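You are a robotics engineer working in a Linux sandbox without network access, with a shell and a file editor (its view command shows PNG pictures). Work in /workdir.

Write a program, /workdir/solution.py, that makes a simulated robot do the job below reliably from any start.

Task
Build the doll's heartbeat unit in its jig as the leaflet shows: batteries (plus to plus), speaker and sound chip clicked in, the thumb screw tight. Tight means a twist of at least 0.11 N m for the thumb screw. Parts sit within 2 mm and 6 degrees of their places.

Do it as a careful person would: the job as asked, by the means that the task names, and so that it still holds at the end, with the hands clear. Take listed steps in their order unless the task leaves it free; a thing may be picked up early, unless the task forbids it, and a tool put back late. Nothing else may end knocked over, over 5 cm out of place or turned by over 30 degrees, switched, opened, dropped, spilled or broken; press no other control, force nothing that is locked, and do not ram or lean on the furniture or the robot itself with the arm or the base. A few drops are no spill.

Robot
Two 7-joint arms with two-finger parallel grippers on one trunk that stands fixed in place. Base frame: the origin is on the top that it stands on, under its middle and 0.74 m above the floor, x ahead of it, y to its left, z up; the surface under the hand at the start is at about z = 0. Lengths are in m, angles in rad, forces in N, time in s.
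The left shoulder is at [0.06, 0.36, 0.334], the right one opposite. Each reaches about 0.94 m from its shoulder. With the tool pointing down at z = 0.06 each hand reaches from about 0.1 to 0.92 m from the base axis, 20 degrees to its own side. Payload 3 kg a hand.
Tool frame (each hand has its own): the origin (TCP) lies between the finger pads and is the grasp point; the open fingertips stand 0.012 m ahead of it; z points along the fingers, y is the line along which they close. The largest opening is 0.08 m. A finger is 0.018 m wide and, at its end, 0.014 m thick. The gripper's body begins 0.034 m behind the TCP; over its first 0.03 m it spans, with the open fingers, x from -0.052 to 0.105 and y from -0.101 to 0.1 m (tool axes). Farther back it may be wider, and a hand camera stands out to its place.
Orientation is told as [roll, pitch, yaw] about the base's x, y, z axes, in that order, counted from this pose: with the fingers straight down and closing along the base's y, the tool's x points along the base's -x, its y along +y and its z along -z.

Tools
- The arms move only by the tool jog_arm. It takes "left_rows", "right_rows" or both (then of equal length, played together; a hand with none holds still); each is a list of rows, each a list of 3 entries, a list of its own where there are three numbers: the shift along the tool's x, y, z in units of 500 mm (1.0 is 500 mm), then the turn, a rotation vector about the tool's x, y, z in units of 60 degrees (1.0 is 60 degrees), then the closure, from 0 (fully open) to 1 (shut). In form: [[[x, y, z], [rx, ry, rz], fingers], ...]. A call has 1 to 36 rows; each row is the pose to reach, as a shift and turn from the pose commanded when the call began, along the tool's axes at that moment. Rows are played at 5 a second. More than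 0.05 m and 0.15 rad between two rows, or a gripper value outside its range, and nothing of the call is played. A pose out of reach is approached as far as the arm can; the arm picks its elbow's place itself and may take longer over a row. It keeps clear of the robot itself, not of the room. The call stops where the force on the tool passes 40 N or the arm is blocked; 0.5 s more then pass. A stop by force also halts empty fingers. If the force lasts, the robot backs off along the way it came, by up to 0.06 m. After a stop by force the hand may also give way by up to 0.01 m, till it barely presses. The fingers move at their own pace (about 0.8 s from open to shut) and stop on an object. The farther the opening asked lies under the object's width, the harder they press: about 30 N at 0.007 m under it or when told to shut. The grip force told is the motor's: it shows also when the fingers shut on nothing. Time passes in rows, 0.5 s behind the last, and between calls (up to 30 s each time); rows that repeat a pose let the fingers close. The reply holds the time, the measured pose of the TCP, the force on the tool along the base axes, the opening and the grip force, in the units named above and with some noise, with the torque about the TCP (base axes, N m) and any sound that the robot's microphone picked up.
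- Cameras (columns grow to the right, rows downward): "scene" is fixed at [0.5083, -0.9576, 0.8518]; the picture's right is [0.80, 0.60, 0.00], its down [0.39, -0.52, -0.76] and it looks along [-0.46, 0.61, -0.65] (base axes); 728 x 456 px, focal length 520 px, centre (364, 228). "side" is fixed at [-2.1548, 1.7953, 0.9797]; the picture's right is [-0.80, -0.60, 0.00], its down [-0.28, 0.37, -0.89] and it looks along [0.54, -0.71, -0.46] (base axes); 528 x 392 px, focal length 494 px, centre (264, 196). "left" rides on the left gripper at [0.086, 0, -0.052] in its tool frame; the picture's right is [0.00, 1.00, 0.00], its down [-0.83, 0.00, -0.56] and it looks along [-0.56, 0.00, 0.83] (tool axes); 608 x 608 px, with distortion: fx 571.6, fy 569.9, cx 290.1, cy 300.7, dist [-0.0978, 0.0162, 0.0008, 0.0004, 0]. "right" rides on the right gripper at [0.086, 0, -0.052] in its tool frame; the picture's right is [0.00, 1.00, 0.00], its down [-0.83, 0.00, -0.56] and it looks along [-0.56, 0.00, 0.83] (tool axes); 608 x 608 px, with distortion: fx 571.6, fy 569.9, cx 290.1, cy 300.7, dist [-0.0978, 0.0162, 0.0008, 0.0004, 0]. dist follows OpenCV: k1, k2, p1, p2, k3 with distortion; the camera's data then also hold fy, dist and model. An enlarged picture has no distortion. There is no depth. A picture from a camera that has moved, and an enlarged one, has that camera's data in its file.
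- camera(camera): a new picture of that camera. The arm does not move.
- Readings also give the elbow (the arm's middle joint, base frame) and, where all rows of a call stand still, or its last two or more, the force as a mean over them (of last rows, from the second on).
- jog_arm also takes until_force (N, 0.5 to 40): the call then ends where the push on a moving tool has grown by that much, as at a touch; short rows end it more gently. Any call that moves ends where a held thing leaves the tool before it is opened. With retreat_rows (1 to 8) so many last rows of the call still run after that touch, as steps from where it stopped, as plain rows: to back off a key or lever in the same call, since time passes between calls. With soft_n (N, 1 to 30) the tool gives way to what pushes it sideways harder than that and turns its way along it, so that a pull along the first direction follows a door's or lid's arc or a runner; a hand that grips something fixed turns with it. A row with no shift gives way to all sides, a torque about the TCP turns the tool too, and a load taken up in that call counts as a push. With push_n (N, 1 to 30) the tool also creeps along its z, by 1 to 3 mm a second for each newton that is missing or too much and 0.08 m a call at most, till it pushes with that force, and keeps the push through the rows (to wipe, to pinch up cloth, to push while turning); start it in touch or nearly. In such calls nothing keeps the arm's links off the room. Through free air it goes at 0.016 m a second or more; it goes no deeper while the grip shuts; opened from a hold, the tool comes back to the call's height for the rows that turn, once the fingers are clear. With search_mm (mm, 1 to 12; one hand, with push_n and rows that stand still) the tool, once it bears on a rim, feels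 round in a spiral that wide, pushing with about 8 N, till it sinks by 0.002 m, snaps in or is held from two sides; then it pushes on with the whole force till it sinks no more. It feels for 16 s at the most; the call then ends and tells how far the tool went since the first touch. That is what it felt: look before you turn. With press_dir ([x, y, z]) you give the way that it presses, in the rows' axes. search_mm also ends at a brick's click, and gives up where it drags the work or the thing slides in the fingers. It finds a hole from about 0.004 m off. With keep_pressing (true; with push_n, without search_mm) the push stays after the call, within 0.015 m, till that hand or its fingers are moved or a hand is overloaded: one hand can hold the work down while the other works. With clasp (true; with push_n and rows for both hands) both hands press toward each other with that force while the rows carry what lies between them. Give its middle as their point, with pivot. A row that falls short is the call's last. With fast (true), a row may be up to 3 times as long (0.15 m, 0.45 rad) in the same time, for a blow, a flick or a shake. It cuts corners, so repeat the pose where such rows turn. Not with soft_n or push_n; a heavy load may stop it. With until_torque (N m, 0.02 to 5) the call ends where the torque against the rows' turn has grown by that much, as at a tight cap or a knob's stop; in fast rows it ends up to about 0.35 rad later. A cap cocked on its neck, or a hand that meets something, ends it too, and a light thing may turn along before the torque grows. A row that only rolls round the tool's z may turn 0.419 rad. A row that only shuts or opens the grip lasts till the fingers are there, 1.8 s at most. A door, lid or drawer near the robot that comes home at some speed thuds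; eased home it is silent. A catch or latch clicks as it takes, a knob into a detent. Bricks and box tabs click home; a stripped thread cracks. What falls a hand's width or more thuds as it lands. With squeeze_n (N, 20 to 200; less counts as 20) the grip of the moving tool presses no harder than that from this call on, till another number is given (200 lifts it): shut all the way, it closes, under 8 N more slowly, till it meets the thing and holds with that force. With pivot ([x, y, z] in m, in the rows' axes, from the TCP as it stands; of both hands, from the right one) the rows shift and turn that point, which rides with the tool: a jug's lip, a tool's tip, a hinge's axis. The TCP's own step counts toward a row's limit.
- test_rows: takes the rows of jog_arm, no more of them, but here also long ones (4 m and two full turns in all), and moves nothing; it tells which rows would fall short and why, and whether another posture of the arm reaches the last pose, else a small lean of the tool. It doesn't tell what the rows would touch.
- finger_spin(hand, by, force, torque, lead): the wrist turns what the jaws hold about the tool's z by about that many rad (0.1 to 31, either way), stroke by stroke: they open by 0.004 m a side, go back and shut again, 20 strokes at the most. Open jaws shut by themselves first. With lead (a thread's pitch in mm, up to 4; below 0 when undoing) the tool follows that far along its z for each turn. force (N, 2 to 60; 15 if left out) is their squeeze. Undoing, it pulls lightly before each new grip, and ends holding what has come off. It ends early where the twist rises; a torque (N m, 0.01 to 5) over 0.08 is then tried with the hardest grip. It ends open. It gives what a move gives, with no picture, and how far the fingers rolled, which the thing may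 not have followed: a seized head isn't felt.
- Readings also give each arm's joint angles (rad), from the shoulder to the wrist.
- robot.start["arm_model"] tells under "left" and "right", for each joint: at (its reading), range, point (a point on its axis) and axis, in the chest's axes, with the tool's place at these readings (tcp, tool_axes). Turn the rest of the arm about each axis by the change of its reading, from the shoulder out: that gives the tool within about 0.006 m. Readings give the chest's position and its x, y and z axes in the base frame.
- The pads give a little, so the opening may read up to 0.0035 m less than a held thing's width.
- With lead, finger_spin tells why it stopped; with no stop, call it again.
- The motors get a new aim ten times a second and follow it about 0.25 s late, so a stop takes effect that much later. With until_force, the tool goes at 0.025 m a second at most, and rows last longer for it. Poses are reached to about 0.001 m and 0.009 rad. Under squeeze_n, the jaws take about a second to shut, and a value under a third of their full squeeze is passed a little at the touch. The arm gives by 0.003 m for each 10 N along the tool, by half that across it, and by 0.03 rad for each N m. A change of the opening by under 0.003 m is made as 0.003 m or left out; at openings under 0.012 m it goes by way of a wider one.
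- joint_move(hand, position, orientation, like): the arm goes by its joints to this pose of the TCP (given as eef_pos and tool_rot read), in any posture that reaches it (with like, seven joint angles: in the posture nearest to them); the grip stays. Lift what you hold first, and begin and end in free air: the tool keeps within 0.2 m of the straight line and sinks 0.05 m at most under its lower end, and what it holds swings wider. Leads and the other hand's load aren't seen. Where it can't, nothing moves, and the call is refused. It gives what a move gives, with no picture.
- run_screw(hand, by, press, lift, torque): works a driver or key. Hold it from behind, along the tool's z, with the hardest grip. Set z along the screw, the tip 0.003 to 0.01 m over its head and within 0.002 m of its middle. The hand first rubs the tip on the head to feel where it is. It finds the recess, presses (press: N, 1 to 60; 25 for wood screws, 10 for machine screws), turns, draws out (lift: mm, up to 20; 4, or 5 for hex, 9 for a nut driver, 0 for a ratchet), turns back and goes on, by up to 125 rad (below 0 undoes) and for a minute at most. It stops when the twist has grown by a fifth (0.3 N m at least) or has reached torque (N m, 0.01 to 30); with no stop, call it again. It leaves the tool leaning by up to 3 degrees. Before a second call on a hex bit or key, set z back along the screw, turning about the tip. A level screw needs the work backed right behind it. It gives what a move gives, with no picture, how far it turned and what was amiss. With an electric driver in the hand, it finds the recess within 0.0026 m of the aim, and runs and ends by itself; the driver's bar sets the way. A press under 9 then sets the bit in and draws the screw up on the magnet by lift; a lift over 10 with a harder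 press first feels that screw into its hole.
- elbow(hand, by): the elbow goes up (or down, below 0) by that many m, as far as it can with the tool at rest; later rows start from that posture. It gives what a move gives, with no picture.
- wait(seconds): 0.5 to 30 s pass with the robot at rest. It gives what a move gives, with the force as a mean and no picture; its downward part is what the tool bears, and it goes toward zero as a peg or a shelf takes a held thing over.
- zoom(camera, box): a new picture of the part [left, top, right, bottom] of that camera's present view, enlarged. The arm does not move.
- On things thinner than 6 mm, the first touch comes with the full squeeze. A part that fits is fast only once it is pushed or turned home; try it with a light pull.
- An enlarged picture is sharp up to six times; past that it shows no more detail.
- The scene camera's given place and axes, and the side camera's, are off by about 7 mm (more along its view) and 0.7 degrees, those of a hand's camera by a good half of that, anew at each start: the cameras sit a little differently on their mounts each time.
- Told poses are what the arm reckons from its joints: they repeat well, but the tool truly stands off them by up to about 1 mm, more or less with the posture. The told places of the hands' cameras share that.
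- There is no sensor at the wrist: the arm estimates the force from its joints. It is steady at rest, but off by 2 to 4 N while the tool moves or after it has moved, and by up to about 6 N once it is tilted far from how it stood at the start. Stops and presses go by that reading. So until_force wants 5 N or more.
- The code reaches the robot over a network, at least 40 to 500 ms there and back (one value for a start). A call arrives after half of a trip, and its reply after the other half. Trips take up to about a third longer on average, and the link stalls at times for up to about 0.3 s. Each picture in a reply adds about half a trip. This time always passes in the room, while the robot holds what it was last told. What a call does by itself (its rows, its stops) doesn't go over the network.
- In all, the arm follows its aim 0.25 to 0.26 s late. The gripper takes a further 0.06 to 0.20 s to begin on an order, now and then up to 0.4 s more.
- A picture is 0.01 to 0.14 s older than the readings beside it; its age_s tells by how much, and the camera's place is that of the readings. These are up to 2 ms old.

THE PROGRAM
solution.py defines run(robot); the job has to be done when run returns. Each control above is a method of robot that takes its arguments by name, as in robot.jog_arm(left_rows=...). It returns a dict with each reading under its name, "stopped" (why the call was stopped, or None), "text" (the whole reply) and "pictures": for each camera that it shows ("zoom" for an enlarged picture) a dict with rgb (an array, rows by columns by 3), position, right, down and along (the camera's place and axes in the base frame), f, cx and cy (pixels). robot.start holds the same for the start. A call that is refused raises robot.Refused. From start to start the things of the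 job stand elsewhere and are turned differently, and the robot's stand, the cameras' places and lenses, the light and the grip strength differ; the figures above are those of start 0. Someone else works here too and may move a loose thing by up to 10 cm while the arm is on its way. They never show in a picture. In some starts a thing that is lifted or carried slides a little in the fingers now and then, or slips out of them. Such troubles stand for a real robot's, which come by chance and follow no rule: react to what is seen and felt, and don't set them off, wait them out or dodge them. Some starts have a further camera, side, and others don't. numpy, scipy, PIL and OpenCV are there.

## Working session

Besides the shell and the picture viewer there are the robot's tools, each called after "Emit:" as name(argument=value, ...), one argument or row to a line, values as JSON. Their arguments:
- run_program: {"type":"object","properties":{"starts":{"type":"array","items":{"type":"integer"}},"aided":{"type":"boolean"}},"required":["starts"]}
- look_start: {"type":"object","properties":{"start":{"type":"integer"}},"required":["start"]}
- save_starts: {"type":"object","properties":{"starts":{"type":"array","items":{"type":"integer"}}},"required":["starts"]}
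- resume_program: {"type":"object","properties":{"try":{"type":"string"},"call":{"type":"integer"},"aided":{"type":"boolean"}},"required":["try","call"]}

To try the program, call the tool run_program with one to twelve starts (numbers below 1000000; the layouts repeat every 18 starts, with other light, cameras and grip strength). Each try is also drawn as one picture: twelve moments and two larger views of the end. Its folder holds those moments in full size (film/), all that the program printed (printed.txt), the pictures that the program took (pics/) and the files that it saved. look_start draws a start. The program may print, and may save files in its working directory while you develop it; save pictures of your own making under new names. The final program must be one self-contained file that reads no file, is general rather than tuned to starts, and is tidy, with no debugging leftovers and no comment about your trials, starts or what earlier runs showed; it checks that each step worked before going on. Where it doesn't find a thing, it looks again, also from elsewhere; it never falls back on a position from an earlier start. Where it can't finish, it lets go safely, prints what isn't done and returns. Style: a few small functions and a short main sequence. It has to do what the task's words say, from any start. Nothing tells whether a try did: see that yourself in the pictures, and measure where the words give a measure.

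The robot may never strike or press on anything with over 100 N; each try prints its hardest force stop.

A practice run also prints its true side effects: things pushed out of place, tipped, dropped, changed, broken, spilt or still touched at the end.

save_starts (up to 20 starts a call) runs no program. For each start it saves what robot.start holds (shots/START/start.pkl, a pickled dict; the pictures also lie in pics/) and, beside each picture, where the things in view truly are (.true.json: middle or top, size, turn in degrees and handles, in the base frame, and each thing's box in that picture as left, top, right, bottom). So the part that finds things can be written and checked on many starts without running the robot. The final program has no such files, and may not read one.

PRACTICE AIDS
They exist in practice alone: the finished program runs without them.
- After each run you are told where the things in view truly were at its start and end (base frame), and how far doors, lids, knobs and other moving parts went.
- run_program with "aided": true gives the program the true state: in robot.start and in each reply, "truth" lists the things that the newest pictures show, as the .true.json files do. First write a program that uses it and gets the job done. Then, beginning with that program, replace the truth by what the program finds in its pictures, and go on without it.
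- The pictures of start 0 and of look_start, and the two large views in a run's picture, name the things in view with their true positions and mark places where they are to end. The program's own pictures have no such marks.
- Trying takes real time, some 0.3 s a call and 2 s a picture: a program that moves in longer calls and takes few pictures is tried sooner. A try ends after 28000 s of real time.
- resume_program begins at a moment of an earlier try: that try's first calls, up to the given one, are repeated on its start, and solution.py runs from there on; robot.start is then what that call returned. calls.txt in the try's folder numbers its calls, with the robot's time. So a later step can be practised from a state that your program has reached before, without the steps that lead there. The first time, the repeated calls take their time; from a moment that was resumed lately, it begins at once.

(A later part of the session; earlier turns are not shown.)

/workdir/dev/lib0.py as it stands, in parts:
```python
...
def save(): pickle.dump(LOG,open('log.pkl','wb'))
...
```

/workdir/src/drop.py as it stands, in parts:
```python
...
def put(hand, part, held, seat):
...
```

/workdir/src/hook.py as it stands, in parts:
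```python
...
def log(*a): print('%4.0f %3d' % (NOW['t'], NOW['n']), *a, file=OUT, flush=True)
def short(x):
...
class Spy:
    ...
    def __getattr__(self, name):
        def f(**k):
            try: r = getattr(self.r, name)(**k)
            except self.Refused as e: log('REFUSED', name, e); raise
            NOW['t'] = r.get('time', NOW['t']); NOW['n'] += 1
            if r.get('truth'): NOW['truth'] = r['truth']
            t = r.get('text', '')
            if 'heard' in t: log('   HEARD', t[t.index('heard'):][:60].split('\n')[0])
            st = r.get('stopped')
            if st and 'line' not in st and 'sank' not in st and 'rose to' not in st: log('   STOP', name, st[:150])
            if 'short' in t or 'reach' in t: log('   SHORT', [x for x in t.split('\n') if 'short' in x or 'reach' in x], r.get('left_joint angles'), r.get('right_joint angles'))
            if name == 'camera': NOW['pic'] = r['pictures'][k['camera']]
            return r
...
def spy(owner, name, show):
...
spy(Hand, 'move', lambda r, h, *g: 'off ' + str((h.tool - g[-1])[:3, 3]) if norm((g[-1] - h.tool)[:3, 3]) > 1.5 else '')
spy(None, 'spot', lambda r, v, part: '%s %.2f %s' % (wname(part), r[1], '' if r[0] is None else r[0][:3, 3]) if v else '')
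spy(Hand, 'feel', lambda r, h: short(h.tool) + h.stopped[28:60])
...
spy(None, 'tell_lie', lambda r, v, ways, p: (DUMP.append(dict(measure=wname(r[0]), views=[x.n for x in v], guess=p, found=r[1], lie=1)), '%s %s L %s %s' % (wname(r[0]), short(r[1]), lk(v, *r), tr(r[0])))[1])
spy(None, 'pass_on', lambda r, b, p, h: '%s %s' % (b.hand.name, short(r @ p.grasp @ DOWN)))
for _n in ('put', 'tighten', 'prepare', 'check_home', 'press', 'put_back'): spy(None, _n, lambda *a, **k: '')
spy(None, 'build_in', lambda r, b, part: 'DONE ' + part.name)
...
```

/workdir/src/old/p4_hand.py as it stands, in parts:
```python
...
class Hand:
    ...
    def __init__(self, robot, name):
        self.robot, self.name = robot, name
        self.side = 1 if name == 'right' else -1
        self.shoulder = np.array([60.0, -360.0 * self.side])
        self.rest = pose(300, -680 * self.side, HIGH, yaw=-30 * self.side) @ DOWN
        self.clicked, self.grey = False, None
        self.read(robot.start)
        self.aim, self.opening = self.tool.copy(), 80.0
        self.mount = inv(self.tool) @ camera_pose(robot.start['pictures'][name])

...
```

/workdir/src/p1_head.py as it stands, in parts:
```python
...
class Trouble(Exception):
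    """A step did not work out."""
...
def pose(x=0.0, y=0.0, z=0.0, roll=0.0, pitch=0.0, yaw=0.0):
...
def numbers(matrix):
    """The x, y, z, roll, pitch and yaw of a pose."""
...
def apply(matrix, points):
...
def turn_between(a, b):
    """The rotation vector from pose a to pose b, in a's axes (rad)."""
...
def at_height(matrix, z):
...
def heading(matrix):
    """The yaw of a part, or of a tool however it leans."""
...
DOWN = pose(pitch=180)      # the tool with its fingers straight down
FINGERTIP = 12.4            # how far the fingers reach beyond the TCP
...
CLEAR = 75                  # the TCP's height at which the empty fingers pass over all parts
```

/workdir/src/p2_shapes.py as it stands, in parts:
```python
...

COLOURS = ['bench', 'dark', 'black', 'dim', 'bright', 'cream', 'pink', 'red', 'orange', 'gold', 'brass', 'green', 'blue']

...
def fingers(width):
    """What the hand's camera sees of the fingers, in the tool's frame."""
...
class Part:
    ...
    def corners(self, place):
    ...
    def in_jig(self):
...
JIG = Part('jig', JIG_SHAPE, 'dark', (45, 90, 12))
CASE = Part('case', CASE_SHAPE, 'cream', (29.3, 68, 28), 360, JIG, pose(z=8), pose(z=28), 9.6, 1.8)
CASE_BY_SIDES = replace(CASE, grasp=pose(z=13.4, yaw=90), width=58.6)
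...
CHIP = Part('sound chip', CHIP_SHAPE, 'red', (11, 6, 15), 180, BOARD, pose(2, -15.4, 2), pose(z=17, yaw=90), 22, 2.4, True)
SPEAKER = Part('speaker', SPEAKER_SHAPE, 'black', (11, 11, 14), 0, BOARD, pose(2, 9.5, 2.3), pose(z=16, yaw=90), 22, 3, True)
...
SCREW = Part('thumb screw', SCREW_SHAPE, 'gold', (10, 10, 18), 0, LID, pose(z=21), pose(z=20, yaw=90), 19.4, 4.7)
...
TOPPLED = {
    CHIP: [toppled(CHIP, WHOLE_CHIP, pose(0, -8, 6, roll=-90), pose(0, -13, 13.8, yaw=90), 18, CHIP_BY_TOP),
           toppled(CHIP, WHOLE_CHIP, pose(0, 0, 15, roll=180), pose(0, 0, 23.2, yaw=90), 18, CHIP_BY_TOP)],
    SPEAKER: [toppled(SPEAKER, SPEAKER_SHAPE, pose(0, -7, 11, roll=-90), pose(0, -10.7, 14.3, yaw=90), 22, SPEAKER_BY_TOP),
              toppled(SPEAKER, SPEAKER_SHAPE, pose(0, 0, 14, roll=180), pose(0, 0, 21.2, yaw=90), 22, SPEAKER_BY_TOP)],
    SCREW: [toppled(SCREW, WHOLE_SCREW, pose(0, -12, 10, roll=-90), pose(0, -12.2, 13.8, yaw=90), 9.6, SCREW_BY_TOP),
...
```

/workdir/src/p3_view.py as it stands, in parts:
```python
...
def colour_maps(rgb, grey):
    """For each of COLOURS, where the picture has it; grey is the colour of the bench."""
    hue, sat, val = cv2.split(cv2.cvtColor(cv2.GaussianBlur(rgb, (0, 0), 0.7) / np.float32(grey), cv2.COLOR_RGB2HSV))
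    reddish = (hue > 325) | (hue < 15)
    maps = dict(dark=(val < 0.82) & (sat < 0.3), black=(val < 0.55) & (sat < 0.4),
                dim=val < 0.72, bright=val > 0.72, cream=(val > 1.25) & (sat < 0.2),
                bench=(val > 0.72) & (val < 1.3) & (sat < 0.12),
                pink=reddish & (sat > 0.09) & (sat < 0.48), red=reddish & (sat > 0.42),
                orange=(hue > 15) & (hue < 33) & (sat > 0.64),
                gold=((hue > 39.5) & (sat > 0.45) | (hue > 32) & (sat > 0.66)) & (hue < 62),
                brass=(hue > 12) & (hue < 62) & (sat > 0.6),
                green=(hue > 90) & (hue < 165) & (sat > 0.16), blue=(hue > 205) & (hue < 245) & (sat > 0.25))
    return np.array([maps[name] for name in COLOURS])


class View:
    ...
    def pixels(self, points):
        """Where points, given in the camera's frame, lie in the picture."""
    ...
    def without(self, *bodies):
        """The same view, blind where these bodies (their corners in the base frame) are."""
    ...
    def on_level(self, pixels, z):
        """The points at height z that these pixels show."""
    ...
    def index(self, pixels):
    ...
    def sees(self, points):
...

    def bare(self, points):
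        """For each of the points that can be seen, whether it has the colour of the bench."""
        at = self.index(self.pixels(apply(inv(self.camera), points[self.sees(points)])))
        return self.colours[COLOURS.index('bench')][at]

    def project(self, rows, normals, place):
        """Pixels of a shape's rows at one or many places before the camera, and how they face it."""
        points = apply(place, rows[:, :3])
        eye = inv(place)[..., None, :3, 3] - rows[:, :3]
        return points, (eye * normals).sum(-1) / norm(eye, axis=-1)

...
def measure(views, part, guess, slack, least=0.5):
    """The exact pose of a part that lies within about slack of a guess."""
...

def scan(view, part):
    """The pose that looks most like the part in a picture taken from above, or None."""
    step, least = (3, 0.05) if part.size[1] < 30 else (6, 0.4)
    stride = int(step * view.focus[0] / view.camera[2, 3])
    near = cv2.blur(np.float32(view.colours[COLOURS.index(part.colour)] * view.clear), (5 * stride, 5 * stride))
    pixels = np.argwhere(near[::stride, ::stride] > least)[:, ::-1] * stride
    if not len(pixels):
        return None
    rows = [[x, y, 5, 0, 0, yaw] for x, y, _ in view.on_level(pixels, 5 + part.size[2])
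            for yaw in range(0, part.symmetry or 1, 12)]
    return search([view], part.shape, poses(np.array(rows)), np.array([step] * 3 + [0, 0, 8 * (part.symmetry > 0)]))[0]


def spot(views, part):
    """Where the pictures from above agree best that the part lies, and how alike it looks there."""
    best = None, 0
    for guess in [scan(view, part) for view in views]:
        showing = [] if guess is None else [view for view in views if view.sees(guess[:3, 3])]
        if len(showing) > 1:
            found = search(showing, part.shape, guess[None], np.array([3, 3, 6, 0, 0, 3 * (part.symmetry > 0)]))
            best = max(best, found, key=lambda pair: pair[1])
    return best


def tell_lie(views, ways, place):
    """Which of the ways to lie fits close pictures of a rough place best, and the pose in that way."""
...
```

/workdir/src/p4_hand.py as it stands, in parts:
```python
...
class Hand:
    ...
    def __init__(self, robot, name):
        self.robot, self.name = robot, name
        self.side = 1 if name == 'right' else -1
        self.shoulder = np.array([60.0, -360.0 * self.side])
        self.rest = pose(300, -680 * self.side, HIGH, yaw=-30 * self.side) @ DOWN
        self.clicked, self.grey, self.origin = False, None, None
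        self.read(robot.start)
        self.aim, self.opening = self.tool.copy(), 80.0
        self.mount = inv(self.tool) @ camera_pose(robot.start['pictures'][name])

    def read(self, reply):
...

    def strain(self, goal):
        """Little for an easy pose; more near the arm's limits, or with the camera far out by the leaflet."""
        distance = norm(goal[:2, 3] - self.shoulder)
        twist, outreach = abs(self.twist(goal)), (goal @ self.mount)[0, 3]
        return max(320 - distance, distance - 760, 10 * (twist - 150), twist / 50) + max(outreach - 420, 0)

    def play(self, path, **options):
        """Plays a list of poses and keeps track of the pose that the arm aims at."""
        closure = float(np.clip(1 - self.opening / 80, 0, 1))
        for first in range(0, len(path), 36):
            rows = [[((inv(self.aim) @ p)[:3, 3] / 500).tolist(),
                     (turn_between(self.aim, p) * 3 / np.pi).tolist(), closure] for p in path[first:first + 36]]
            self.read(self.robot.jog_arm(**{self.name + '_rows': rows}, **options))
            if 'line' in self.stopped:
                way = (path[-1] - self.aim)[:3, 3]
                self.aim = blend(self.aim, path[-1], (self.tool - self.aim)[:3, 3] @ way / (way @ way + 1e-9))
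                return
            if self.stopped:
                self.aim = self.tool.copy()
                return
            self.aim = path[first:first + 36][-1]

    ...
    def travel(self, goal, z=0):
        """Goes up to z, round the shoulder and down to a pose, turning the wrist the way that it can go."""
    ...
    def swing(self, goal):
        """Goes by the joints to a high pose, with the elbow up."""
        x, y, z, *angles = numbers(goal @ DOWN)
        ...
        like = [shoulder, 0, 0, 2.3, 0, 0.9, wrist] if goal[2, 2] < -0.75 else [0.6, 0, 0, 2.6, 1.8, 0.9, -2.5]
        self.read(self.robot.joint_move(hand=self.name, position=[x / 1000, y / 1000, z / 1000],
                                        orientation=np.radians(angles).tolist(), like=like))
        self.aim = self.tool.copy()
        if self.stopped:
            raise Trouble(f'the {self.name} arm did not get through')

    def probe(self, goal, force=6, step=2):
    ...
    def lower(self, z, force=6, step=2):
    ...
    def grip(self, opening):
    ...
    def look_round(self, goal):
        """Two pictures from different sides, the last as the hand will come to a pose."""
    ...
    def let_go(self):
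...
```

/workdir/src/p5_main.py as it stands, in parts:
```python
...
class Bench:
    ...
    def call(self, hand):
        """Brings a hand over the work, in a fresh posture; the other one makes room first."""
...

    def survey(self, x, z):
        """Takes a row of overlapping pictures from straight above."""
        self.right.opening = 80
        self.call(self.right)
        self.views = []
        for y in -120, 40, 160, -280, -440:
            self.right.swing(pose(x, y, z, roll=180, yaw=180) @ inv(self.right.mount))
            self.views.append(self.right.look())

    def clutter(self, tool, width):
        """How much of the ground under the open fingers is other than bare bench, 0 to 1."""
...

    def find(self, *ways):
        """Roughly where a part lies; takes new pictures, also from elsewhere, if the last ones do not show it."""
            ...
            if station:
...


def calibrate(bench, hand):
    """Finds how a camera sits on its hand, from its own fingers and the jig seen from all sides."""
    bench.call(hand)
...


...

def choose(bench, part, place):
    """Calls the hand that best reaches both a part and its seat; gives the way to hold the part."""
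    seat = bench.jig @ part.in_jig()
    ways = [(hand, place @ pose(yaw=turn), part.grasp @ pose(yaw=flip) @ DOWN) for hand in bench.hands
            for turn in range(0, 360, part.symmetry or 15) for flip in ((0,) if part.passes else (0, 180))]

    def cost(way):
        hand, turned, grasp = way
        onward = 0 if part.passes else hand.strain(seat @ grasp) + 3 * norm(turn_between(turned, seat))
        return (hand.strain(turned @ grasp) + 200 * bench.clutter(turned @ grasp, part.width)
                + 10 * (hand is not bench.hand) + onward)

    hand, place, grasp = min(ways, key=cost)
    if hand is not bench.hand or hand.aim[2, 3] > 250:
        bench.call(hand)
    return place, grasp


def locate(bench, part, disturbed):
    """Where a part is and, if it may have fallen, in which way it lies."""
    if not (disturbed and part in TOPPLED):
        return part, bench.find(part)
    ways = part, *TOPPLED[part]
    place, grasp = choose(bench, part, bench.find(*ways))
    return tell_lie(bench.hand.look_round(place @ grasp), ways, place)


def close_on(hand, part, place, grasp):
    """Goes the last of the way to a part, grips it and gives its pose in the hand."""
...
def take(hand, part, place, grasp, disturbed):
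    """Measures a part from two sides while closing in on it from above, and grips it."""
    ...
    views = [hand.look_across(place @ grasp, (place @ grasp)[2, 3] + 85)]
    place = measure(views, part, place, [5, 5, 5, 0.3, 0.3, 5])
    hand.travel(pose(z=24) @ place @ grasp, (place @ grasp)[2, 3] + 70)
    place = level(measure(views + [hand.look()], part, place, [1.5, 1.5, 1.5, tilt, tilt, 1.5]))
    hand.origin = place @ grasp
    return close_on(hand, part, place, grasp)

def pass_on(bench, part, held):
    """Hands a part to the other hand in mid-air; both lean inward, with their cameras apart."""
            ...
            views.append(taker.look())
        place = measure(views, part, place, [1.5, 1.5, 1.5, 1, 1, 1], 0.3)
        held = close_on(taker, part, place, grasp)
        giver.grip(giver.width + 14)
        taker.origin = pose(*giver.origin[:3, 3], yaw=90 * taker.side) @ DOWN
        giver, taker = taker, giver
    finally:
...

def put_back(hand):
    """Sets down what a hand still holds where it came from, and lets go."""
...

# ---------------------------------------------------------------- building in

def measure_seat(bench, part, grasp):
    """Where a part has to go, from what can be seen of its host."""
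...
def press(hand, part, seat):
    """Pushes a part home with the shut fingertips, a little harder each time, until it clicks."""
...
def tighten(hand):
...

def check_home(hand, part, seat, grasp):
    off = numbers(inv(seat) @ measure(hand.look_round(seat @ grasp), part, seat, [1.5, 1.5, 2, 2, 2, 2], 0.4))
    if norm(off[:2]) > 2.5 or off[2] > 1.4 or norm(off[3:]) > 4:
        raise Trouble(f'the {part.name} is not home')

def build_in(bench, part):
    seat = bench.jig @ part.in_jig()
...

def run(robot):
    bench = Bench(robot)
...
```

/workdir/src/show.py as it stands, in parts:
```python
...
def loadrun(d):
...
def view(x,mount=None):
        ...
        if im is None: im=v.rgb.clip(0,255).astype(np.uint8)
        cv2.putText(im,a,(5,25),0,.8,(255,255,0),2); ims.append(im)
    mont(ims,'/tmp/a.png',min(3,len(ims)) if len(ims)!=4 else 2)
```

```bash
cd /workdir; cat > dev/r <<'E'
#!/bin/bash
# rescue-related lines of a run
cd /workdir/runs; sed -n '/DROPPED\|left the tool/,$p' $1/out.txt | egrep "${2:-DROPPED|tell_lie|TROUBLE|STOP|REFUSED|SHORT|pass_on|close_on|DONE|Error}" | sed 's/; the commanded.*//; s/TROUBLE in //' | cut -c1-${3:-150}
E
chmod +x dev/r; for s in 13 14 10; do echo == $s; dev/r 026_start$s | head -34; done
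```

```text
== 13
 313 134 DROPPED sound chip
 363 156 tell_lie sound chip@90 [ 229.4 -8.1 9.8 1.5 1.3 -145. ] L 0.26 0.52 (227 -11 -2-24 y55 t63)
 384 163 measure the sound chip is not where it should be (227 -11 -2-24 y55 t63)
 432 184 tell_lie sound chip@90 [ 228.9 -8.2 8.7 1.3 -0.7 -143. ] L 0.28 0.51 (227 -11 -2-24 y55 t63)
 440 186 REFUSED joint_move it found no way there; nothing moved
== 14
 404 174 DROPPED sound chip
 452 196 tell_lie sound chip@90 [ 230.8 -9.6 -0.7 1.5 -0.6 -126.7] L 0.86 0.93 (230 -9 0-12 y-125 t90)
 465 202 close_on the fingers do not get round the sound chip (230 -9 0-12 y-125 t90)
 509 222 tell_lie sound chip@90 [ 231. -9.3 -0.7 1.5 1.3 -125.4] L 0.87 0.92 (230 -9 0-12 y-125 t90)
 523 228 close_on the fingers do not get round the sound chip (230 -9 0-12 y-125 t90)
 567 248 tell_lie sound chip@90 [ 231.1 -9.4 -0.3 1.  0.6 -125.8] L 0.87 0.91 (230 -9 0-12 y-125 t90)
 581 254 close_on the fingers do not get round the sound chip (230 -9 0-12 y-125 t90)
 625 274 tell_lie sound chip@90 [ 230.8 -9.1 -1.1 1.5 2.1 -125.9] L 0.85 0.94 (230 -9 0-12 y-125 t90)
 638 280 close_on the fingers do not get round the sound chip (230 -9 0-12 y-125 t90)
 682 300 tell_lie sound chip@90 [ 230.5 -9.9 -0.2 1.5 -0.6 -125.7] L 0.86 0.92 (230 -9 0-12 y-125 t90)
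 696 306 close_on the fingers do not get round the sound chip (230 -9 0-12 y-125 t90)
 740 326 tell_lie sound chip@90 [ 230.5 -9.3 -0.6 1.8 -0.8 -125.7] L 0.86 0.92 (230 -9 0-12 y-125 t90)
 753 332 close_on the fingers do not get round the sound chip (230 -9 0-12 y-125 t90)
 798 352 tell_lie sound chip@90 [ 230.5 -9.5 -0.4 1.2 -1.5 -125.5] L 0.87 0.91 (230 -9 0-12 y-125 t90)
 811 358 close_on the fingers do not get round the sound chip (230 -9 0-12 y-125 t90)
 856 378 tell_lie sound chip@90 [ 231.2 -9.2 -0.5 2.2 1.2 -127.6] L 0.86 0.92 (230 -9 0-12 y-125 t90)
 869 384 close_on the fingers do not get round the sound chip (230 -9 0-12 y-125 t90)
 914 404 tell_lie sound chip@90 [ 230.8 -9.2 -0.2 -0.7 1.7 -124.9] L 0.85 0.91 (230 -9 0-12 y-125 t90)
 927 410 close_on the fingers do not get round the sound chip (230 -9 0-12 y-125 t90)
 930 412 build_in the sound chip would not go in (230 -9 0-12 y-125 t90)
== 10
 328 134 DROPPED sound chip
 378 156 tell_lie sound chip@90 [198.3 -14.1 16.6 -3.7 1.2 117.7] L 0.71 0.69 (199 -13 12-31 y-180 t98)
 395 163 close_on w 17.0 [-0.1 0. 0.2 0. 0. 0. ]
 415 173 close_on w 21.2 [-0.1 0. -0.3 0. 0. 0. ]
 426 178 pass_on left [ -0.1 0. -0.3 0. -0. 180. ]
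 457 190 build_in DONE sound chip
 485 201 close_on w 20.6 [-0.4 0. 0.2 0. 0. 0. ]
 488 203 DROPPED speaker
 553 225 tell_lie speaker [303.4 -84.4 26.7 -1.2 4.1 0. ] L 0.59 0.43 (191 -148 -4-26 y83 t90)
 564 229 measure the speaker is not where it should be (191 -148 -4-26 y83 t90)
 627 250 tell_lie speaker@90 [ 191. -148.1 0.3 -0.1 -0. -7.4] L 0.65 0.91 (191 -148 -4-26 y83 t90)
 644 257 close_on w 20.2 [-0.2 0. 0.2 0. 0. 0. ]
 664 267 close_on w 20.6 [ 0.4 0. -0.1 0. 0. 0. ]
 675 272 pass_on right [ 0.4 0. -0.1 0. -0. 180. ]
 702 283 build_in DONE speaker
 730 294 close_on w 58.6 [0.3 0. 0.3 0. 0. 0. ]
 755 304 build_in DONE lid
 783 315 close_on w 18.4 [ 0.2 0. -0.1 0. 0. 0. ]
 786 317 DROPPED thumb screw
 853 338 tell_lie thumb screw@50 [220.7 -72.6 0.5 -1.8 -0.1 70.1] L 0.68 0.76 (222 -74 -10-24 y-168 t50)
 864 342 measure the thumb screw is not where it should be (222 -74 -10-24 y-168 t50)
 932 362 tell_lie thumb screw@50 [220.2 -73.5 0.8 1.3 -0. 70. ] L 0.72 0.79 (222 -74 -10-24 y-168 t50)
 947 368 close_on the fingers do not get round the thumb screw (222 -74 -10-24 y-168 t50)
1016 388 tell_lie thumb screw@50 [220.2 -73.1 0.1 0.3 -0. 69.3] L 0.78 0.77 (222 -74 -10-24 y-168 t50)
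1030 394 close_on the fingers do not get round the thumb screw (222 -74 -10-24 y-168 t50)
1097 414 tell_lie thumb screw@50 [220. -73.2 -0. 0.8 0. 68.8] L 0.69 0.81 (222 -74 -10-24 y-168 t50)
1108 418 measure the thumb screw is not where it should be (222 -74 -10-24 y-168 t50)
1176 438 tell_lie thumb screw@50 [220.2 -73.2 0.3 0.2 0. 68.1] L 0.68 0.78 (222 -74 -10-24 y-168 t50)
1186 442 measure the thumb screw is not where it should be (222 -74 -10-24 y-168 t50)
1254 462 tell_lie thumb screw@50 [220.7 -73.3 0.1 -1.5 0.1 70.5] L 0.65 0.78 (222 -74 -10-24 y-168 t50)
1265 466 measure the thumb screw is not where it should be (222 -74 -10-24 y-168 t50)
1333 486 tell_lie thumb screw@50 [220.1 -73.1 -0.4 0.4 -0. 64.6] L 0.70 0.77 (222 -74 -10-24 y-168 t50)
1348 492 close_on the fingers do not get round the thumb screw (222 -74 -10-24 y-168 t50)
1415 512 tell_lie thumb screw@50 [220.3 -73.4 0.4 0.8 0. 72.2] L 0.72 0.77 (222 -74 -10-24 y-168 t50)
```

```bash
cd /workdir; dev/o 026_start13 170 | tail -6; tail -4 runs/026_start13/calls.txt;  dev/o 026_start10 190 | sed -n '/ 395 163 close/,/DONE sound/p;/ 488 203 DROP/,/ 553 225/p'; cd src; OMP_NUM_THREADS=1 python show.py 026_start13 156 026_start14 196 026_start10 169 171 265 338; python - <<'E'
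from PIL import Image
im=Image.open('/tmp/a.png'); im.resize((im.width*3//4,im.height*3//4),Image.LANCZOS).save('/tmp/a.png')
E
```

```text
 413 178 spot sound chip@180 0.36 [ 505.2 -251.4   27.8]
 413 178 find sound chip [228.2 -9.4 0.6 0. 0. 55.5] (227 -11 -2-24 y55 t63)
 425 180 choose ---- sound chip [228.2 -9.4 0.6 0. 0. 55.5] [ 0. 0. 17. 0. -0. 90.]
 432 184 tell_lie sound chip@90 [ 228.9 -8.2 8.7 1.3 -0.7 -143. ] L 0.28 0.51 (227 -11 -2-24 y55 t63)
 440 186 REFUSED joint_move it found no way there; nothing moved
 442 187 END cpu 61
184 432.6 s camera
185 436.8 s jog_arm
186 440.4 s joint_move
187 441.8 s jog_arm
 395 163 close_on w 17.0 [-0.1 0. 0.2 0. 0. 0. ]
 409 170 measure sound chip [390.4 9.8 228. -44. -3.3 -0.4] d[ 0.3 0.1 0.3 1.1 -2. -2.5] L 0.90 0.77 (390 14 223-243 y174 t47)
 414 172 probe -0.5 () at [389.7 22.3 240.8 4.7 -44.1 -93.8]  e[ 0.1 -0.3]
 415 173 close_on w 21.2 [-0.1 0. -0.3 0. 0. 0. ]
 426 178 pass_on left [ -0.1 0. -0.3 0. -0. 180. ]
 432 180 measure sound chip [ 291.7 -109.9 50.3 0.2 0.6 -0.2] d[ 0. -0. 1.7 0.1 0.5 0.3] L 0.96 (292 -110 49-65 y178 t3)
 432 180 check_hold slid 0.3 w 21.2
 439 182 probe 3.5 (6, 1.5) at [ 292. -110.1 40.6 -0.1 0.1 -90.5] touch e[ 0.2 -0.1]
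 449 187 probe 21.4 (12, 1) at [ 292.1 -110.7 49. -0.1 0.1 -90.5] touch e[ 0.4 -0.6]
 452 188 probe 21.4 (20, 1) at [ 292.4 -110.6 49. -0.1 0.1 -90.5] touch e[ 0.7 -0.5]
 456 189    HEARD heard: snap
 456 189 probe 20.2 (28, 1) at [ 292.8 -110.1 47.8 -0.1 0.1 -90.5] touch e[1.1 0. ]
 457 190 build_in DONE sound chip
 488 203 DROPPED speaker
 519 219 spot speaker 0.72 [294.5 -84.1   8.4]
 519 219 spot speaker@90 0.72 [473.6 -79.1  15.8]
 519 219 spot speaker@180 0.72 [ 192.3 -148.6    5.9]
 519 219 find speaker [294.5 -84.1 8.4 0. 0. 0. ] (191 -148 -4-26 y83 t90)
 544 221 choose ---- speaker [294.5 -84.1 8.4 0. 0. 0. ] [ 0. 0. 16. 0. -0. 90.]
 553 225 tell_lie speaker [303.4 -84.4 26.7 -1.2 4.1 0. ] L 0.59 0.43 (191 -148 -4-26 y83 t90)Traceback (most recent call last):
  File "/workdir/src/show.py", line 20, in <module>
    n=int(a); v=view(V[n]); im=None
                     ~^^^
KeyError: 169
```

View /tmp/a.png

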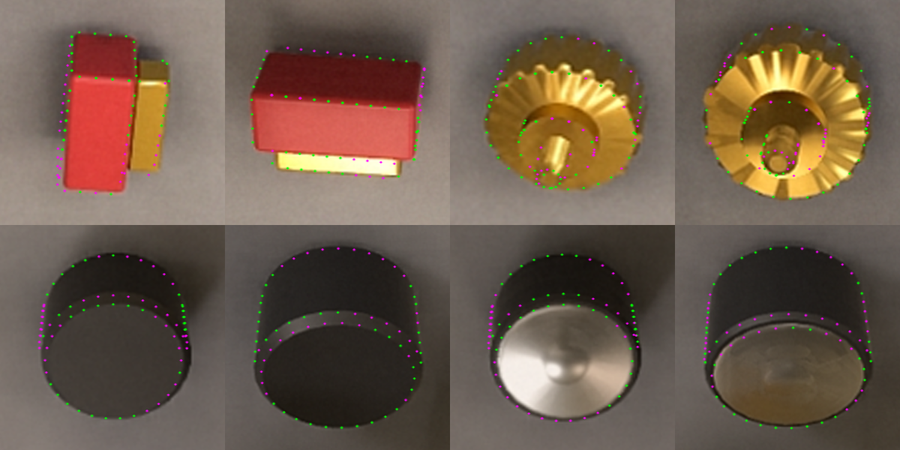

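```bash
cd /workdir/src; sed -i 's/n=int(a); v=view(V\[n\]); im=None/n=min(V,key=lambda k:abs(k-int(a))); a=str(n); v=view(V[n]); im=None/; s/ims.append(im)$/ims.append(cv2.resize(im,(430,430),interpolation=cv2.INTER_AREA))/' show.py; OMP_NUM_THREADS=1 python show.py 026_start13 156 026_start10 168 170 211 266 338
```

```text
(no output)
```

View /tmp/a.png

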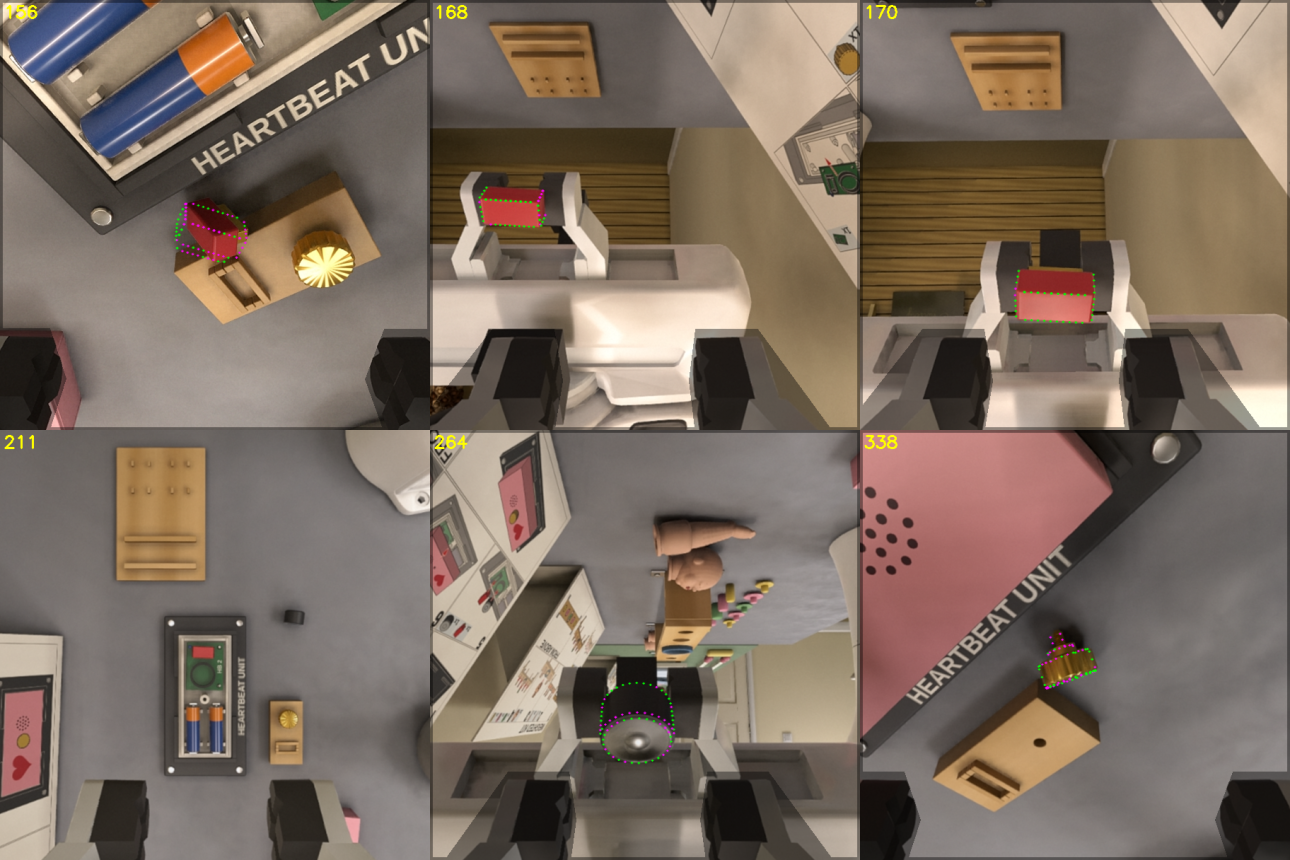

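```bash
cd /workdir/src; python - <<'E'
s=open('p3_view.py').read()
s=s.replace("dim=val < 0.72, bright=val > 0.72, cream","dim=(val < 0.72) & (sat < 0.4), metal=(val > 0.72) & ((sat < 0.2) | (hue > 15) & (hue < 62)),\n                cream")
s=s.replace("bench=(val > 0.72) & (val < 1.3) & (sat < 0.12)","bench=(val > 0.55) & (val < 1.3) & (sat < 0.18)")
a=s.index("    def bare("); b=s.index("    def project(")
s=s[:a]+'''    def bare(self, points):
        """For each point, whether the bench is seen through it."""
        at = self.index(self.pixels(apply(inv(self.camera), points)))
        return self.colours[COLOURS.index('bench')][at] & (self.clear[at] > 0)

'''+s[b:]
s=s.replace("def scan(view, part):","def scan(view, part, farthest):")
s=s.replace("""    if not len(pixels):
        return None
    rows = [[x, y, 5, 0, 0, yaw] for x, y, _ in view.on_level(pixels, 5 + part.size[2])
            for yaw in range(0, part.symmetry or 1, 12)]
""","""    rows = [[x, y, 5, 0, 0, yaw] for x, y, _ in view.on_level(pixels, 5 + part.size[2]) if x < farthest
            for yaw in range(0, part.symmetry or 1, 12)]
    if not rows:
        return None
""")
s=s.replace("def spot(views, part):","def spot(views, part, farthest):").replace("scan(view, part) for","scan(view, part, farthest) for")
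open('p3_view.py','w').write(s)
s=open('p2_shapes.py').read()
s=s.replace("'bright'","'metal'")
open('p2_shapes.py','w').write(s)

s=open('p4_hand.py').read()
a=s.index("    def strain("); b=s.index("    def play(")
s=s[:a]+'''    def strain(self, goal):
        """Little for an easy pose; more near the arm's limits, or with the hand out by the leaflet or the mast."""
        distance, twist = norm(goal[:2, 3] - self.shoulder), abs(self.twist(goal))
        ends = apply(goal, np.array([[110, 0, -60], [0, 100, -60], [0, -100, -60]]))[:, :2]
        return (max(320 - distance, distance - 760, 10 * (twist - 150), twist / 50)
                + np.maximum(ends[:, 0] - 440, 75 - norm(ends - [25, 0], axis=1)).clip(0).sum())

'''+s[b:]
s=s.replace("""        self.read(self.robot.joint_move(hand=self.name, position=[x / 1000, y / 1000, z / 1000],
                                        orientation=np.radians(angles).tolist(), like=like))
""","""        try:
            self.read(self.robot.joint_move(hand=self.name, position=[x / 1000, y / 1000, z / 1000],
                                            orientation=np.radians(angles).tolist(), like=like))
        except self.robot.Refused:
            return self.travel(goal)
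""")
s=s.replace("self.clicked, self.grey, self.origin = False, None, None","self.clicked, self.grey = False, None")
open('p4_hand.py','w').write(s)

s=open('p5_main.py').read()
s=s.replace("""        self.right.opening = 80
        self.call(self.right)
""","""        self.call(self.right)
        self.right.grip(80)
""")
a=s.index("    def clutter("); b=s.index("def calibrate(")
s=s[:a]+'''    def clutter(self, points):
        """The share of these points over the bench where something stands, as far as the last pictures tell."""
        points = np.c_[points[:, :2], np.full(len(points), 3)]
        free = np.any([view.bare(points) for view in self.views], axis=0)
        free |= ~np.any([view.sees(points) for view in self.views], axis=0)
        return np.mean(~free | (abs(apply(inv(self.jig), points)[:, :2]) < JIG.size[:2]).all(1))

    def crowding(self, tool, opening):
        """The clutter under the open fingers."""
        prints = [(x, side * (opening / 2 + y), 0) for x in (-10, 0, 10) for y in (1, 8, 15) for side in (1, -1)]
        return self.clutter(apply(tool, np.array(prints)))

    def find(self, *ways):
        """Roughly where a part lies; takes new pictures, also from elsewhere, if the last ones do not show it.

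        The far end of the bench comes last, as the leaflet there has pictures of the parts.
        """
        twins = [other.corners(self.jig @ other.in_jig()) for other in self.built if other.shape is ways[0].shape]
        for station, farthest in (None, 440), ((290, 460), 440), ((250, 400), 440), ((350, 420), 600):
            if station:
                self.survey(*station)
            views = [view.without(*twins) for view in self.views]
            found, likeness = max((spot(views, way, farthest) for way in ways), key=lambda pair: pair[1])
            if likeness > 0.62:
                return found
        raise Trouble(f'the {ways[0].name} is nowhere to be seen')


'''+s[b:]
a=s.index("def choose("); b=s.index("def close_on(")
s=s[:a]+'''def choose(bench, part, place):
    """Calls the hand that best reaches both a part and its seat; gives the way to hold the part."""
    seat = bench.jig @ part.in_jig()
    ways = [(hand, place @ pose(yaw=turn), part.grasp @ pose(yaw=flip) @ DOWN) for hand in bench.hands
            for turn in range(0, 360, part.symmetry or 15) for flip in ((0,) if part.passes else (0, 180))]

    def cost(way):
        hand, turned, grasp = way
        onward = 0 if part.passes else hand.strain(seat @ grasp) + 3 * norm(turn_between(turned, seat))
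        return bench.effort(hand, turned @ grasp, part.width + 12) + onward

    hand, place, grasp = min(ways, key=cost)
    bench.use(hand)
    return place, grasp


def locate(bench, part, disturbed):
    """Where a part is and, if it may have fallen, in which way it lies."""
    if not (disturbed and part in TOPPLED):
        return part, bench.find(part)
    ways = part, *TOPPLED[part]
    place, grasp = choose(bench, part, bench.find(*ways))
    return tell_lie(bench.hand.look_round(place @ grasp), ways, place)


'''+s[b:]
s=s.replace('''    def survey(self''','''    def use(self, hand):
        if hand is not self.hand or hand.aim[2, 3] > 250:
            self.call(hand)

    def survey(self''')
a=s.index("    def crowding("); b=s.index("    def find(self")
s=s[:a]+'''    def crowding(self, tool, opening):
        """The clutter under the open fingers."""
        prints = [(x, side * (opening / 2 + y), 0) for x in (-10, 0, 10) for y in (1, 8, 15) for side in (1, -1)]
        return self.clutter(apply(tool, np.array(prints)))

    def effort(self, hand, tool, opening):
        return hand.strain(tool) + 300 * self.crowding(tool, opening) + 10 * (hand is not self.hand)

'''+s[b:]
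s=s.replace("""    place = measure(views, part, place, [5, 5, 5, 0.3, 0.3, 5])
""","""    place = measure(views, part, place, [5, 5, 5, 0.3, 0.3, 5], 0.4)
""")
s=s.replace("""    hand.origin = place @ grasp
""","").replace("""        taker.origin = pose(*giver.origin[:3, 3], yaw=90 * taker.side) @ DOWN
""","").replace("[1.5, 1.5, 1.5, 1, 1, 1], 0.3)","[1.5, 1.5, 1.5, 1.5, 0.2, 0.2], 0.3)")
a=s.index("def put_back("); b=s.index("# ---------------------------------------------------------------- building in")
s=s[:a]+'''def snatch(bench, part, place):
    """Takes hold of a part any way that it comes, where it leans or has no room for the proper grip."""
    random, opening = np.random.default_rng(), 2 * part.size[0] + 13
    yaws = range(0, 360, 10) if part.size[1] < 20 else (heading(place) + 90, heading(place) - 90)
    centre = part.corners(place).mean(0)[:2]
    ways = [(hand, pose(*centre, 50 + part.size[2], yaw=yaw) @ pose(x=shift) @ DOWN, 4 * abs(shift))
            for hand in bench.hands for yaw in yaws for shift in (-6, -3, 0, 3, 6)]
    hand, tool, _ = min(ways, key=lambda way: bench.effort(*way[:2], opening) + way[2] + random.uniform(0, 15))
    bench.use(hand)
    hand.opening = opening
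    hand.travel(tool, CLEAR)
    hand.lower(FINGERTIP + 1, step=3)
    hand.grip(0)


def set_aside(bench, part):
    """Sets down what the hand still holds on a bare patch of the bench, and lets go."""
    hand, room = bench.hand, max(part.size[1] + 20, 60)
    if hand.holding:
        patch = np.array([(x, y, 0) for x, y in product(np.linspace(-room, room, 11), repeat=2) if np.hypot(x, y) <= room])
        spots = [pose(x, y, hand.aim[2, 3], yaw=90 * hand.side) @ DOWN for x in range(160, 341, 20) for y in range(-300, 251, 25)]
        free = min(spots, key=lambda spot: 2000 * bench.clutter(patch + spot[:3, 3]) + norm(spot[:3, 3] - hand.aim[:3, 3]) / 20
                   + sum(max(340 - norm(spot[:2, 3] - other.shoulder), 0) for other in bench.hands))
        hand.travel(at_height(free, CLEAR), CLEAR)
        hand.lower(FINGERTIP, step=3)
    hand.let_go()


'''+s[b:]
a=s.index("def build_in("); b=s.index("def run(")
s=s[:a]+'''def fetch(bench, part, place, grasp, disturbed):
    """Gets a part upright into a hand; gives its pose there."""
    try:
        if part.passes and bench.crowding(place @ grasp, part.width + 12) > 0.05:
            raise Trouble(f'there is no room round the {part.name}')
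        held = take(bench.hand, part, place, grasp, disturbed)
    except Trouble:
        if disturbed and norm((place - bench.jig @ part.in_jig())[:2, 3]) > max(part.size[1] - 15, 3):
            bench.hand.let_go()
            snatch(bench, part, place)
        raise
    if part.passes:
        held = held @ part.lie
        for way in part.passes:
            held = pass_on(bench, way, held)
    return held


def build_in(bench, part):
    seat = bench.jig @ part.in_jig()
    for attempt in range(10):
        try:
            way, place = locate(bench, part, attempt > 0)
            distance = norm((place - seat)[:2, 3])
            way = CASE_BY_SIDES if part is CASE and distance < 80 else way
            place, grasp = choose(bench, way, place)
            if distance > 80 and not way.passes or not attempt:
                seat = measure_seat(bench, part, grasp)
            held = fetch(bench, way, place, grasp, attempt > 0)
            bench.views = [view.without(way.corners(place)) for view in bench.views]
            if way is not SCREW or distance > 3:        # a screw that is in its hole stays there
                put(bench.hand, part if way.passes else way, held, seat)
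            if part is SCREW:
                tighten(bench.hand)
            bench.hand.let_go()
            if part.clicks:
                press(bench.hand, part, seat)
            else:
                check_home(bench.hand, part, seat)
            bench.built.append(part)
            return
        except Trouble:
            set_aside(bench, part)
            bench.views = []
    raise Trouble(f'the {part.name} would not go in')


'''+s[b:]
s=s.replace("""def check_home(hand, part, seat, grasp):
    off = numbers(inv(seat) @ measure(hand.look_round(seat @ grasp), part, seat, [1.5, 1.5, 2, 2, 2, 2], 0.4))
""","""def check_home(hand, part, seat):
    views = hand.look_round(seat @ pose(yaw=90 * hand.side) @ DOWN)
    off = numbers(inv(seat) @ measure(views, part, seat, [1.5, 1.5, 2, 2, 2, 2], 0.4))
""")
open('p5_main.py','w').write(s)
s=open('hook.py').read()
s=s.replace("'put_back')","'set_aside', 'fetch')").replace("lambda r, v, part: '%s %.2f %s'","lambda r, v, part, f: '%s %.2f %s'")
s=s.replace("spy(None, 'pass_on'","spy(None, 'snatch', lambda r, b, p, pl: '%s w %.1f %s' % (b.hand.name, b.hand.width, short(b.hand.tool)))\nspy(None, 'pass_on'")
s=s.replace("log('REFUSED', name, e); raise","log('REFUSED', name, e, k, NOW.get('J')); raise")
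s=s.replace("            t = r.get('text', '')\n","            t = r.get('text', '')\n            if 'left_joint angles' in r: NOW['J'] = r['left_joint angles'], r['right_joint angles']\n")
open('hook.py','w').write(s)
E
cat > t11.py <<'E'
from show import *
# survey spots of toppled parts
for run,n0,part in (('026_start10',208,SPEAKER),('026_start10',322,SCREW),('026_start13',139,CHIP),('026_start14',180,CHIP)):
    V,M=loadrun(run); ns=[n for n in sorted(V) if n>=n0 and V[n]['tool'][2,3]>300][:5]; vs=[view(V[n]) for n in ns]
    t=time.time(); print(run,ns,*['%.2f %s'%(l,None if f is None else f[:3,3].round()) for f,l in (spot(vs,w,440) for w in (part,*TOPPLED[part]))],'%.0fs'%(time.time()-t))
E
OMP_NUM_THREADS=1 python t11.py; ./build hook.py drop.py
```

```text
026_start10 [211, 213, 215, 217, 219] 0.63 [275. -47.   6.] 0.69 [ 193. -148.    0.] 0.71 [ 192. -148.    6.] 16s
026_start10 [324, 326, 328, 330, 332] 0.70 [219. -74.  -5.] 0.50 [217. -72.  -5.] 0.50 [218. -73.   4.] 0.62 [221. -73.   2.] 51s
026_start13 [142, 144, 146, 148, 150] 0.68 [228. -10.   2.] 0.48 [229. -10.   7.] 0.29 [228. -12.   1.] 7s
026_start14 [182, 184, 186, 188, 190] 0.80 [231. -11.  -2.] 0.79 [229. -10.   4.] 0.41 [226.  -7.  -5.] 8s
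1061 ../solution.py
```

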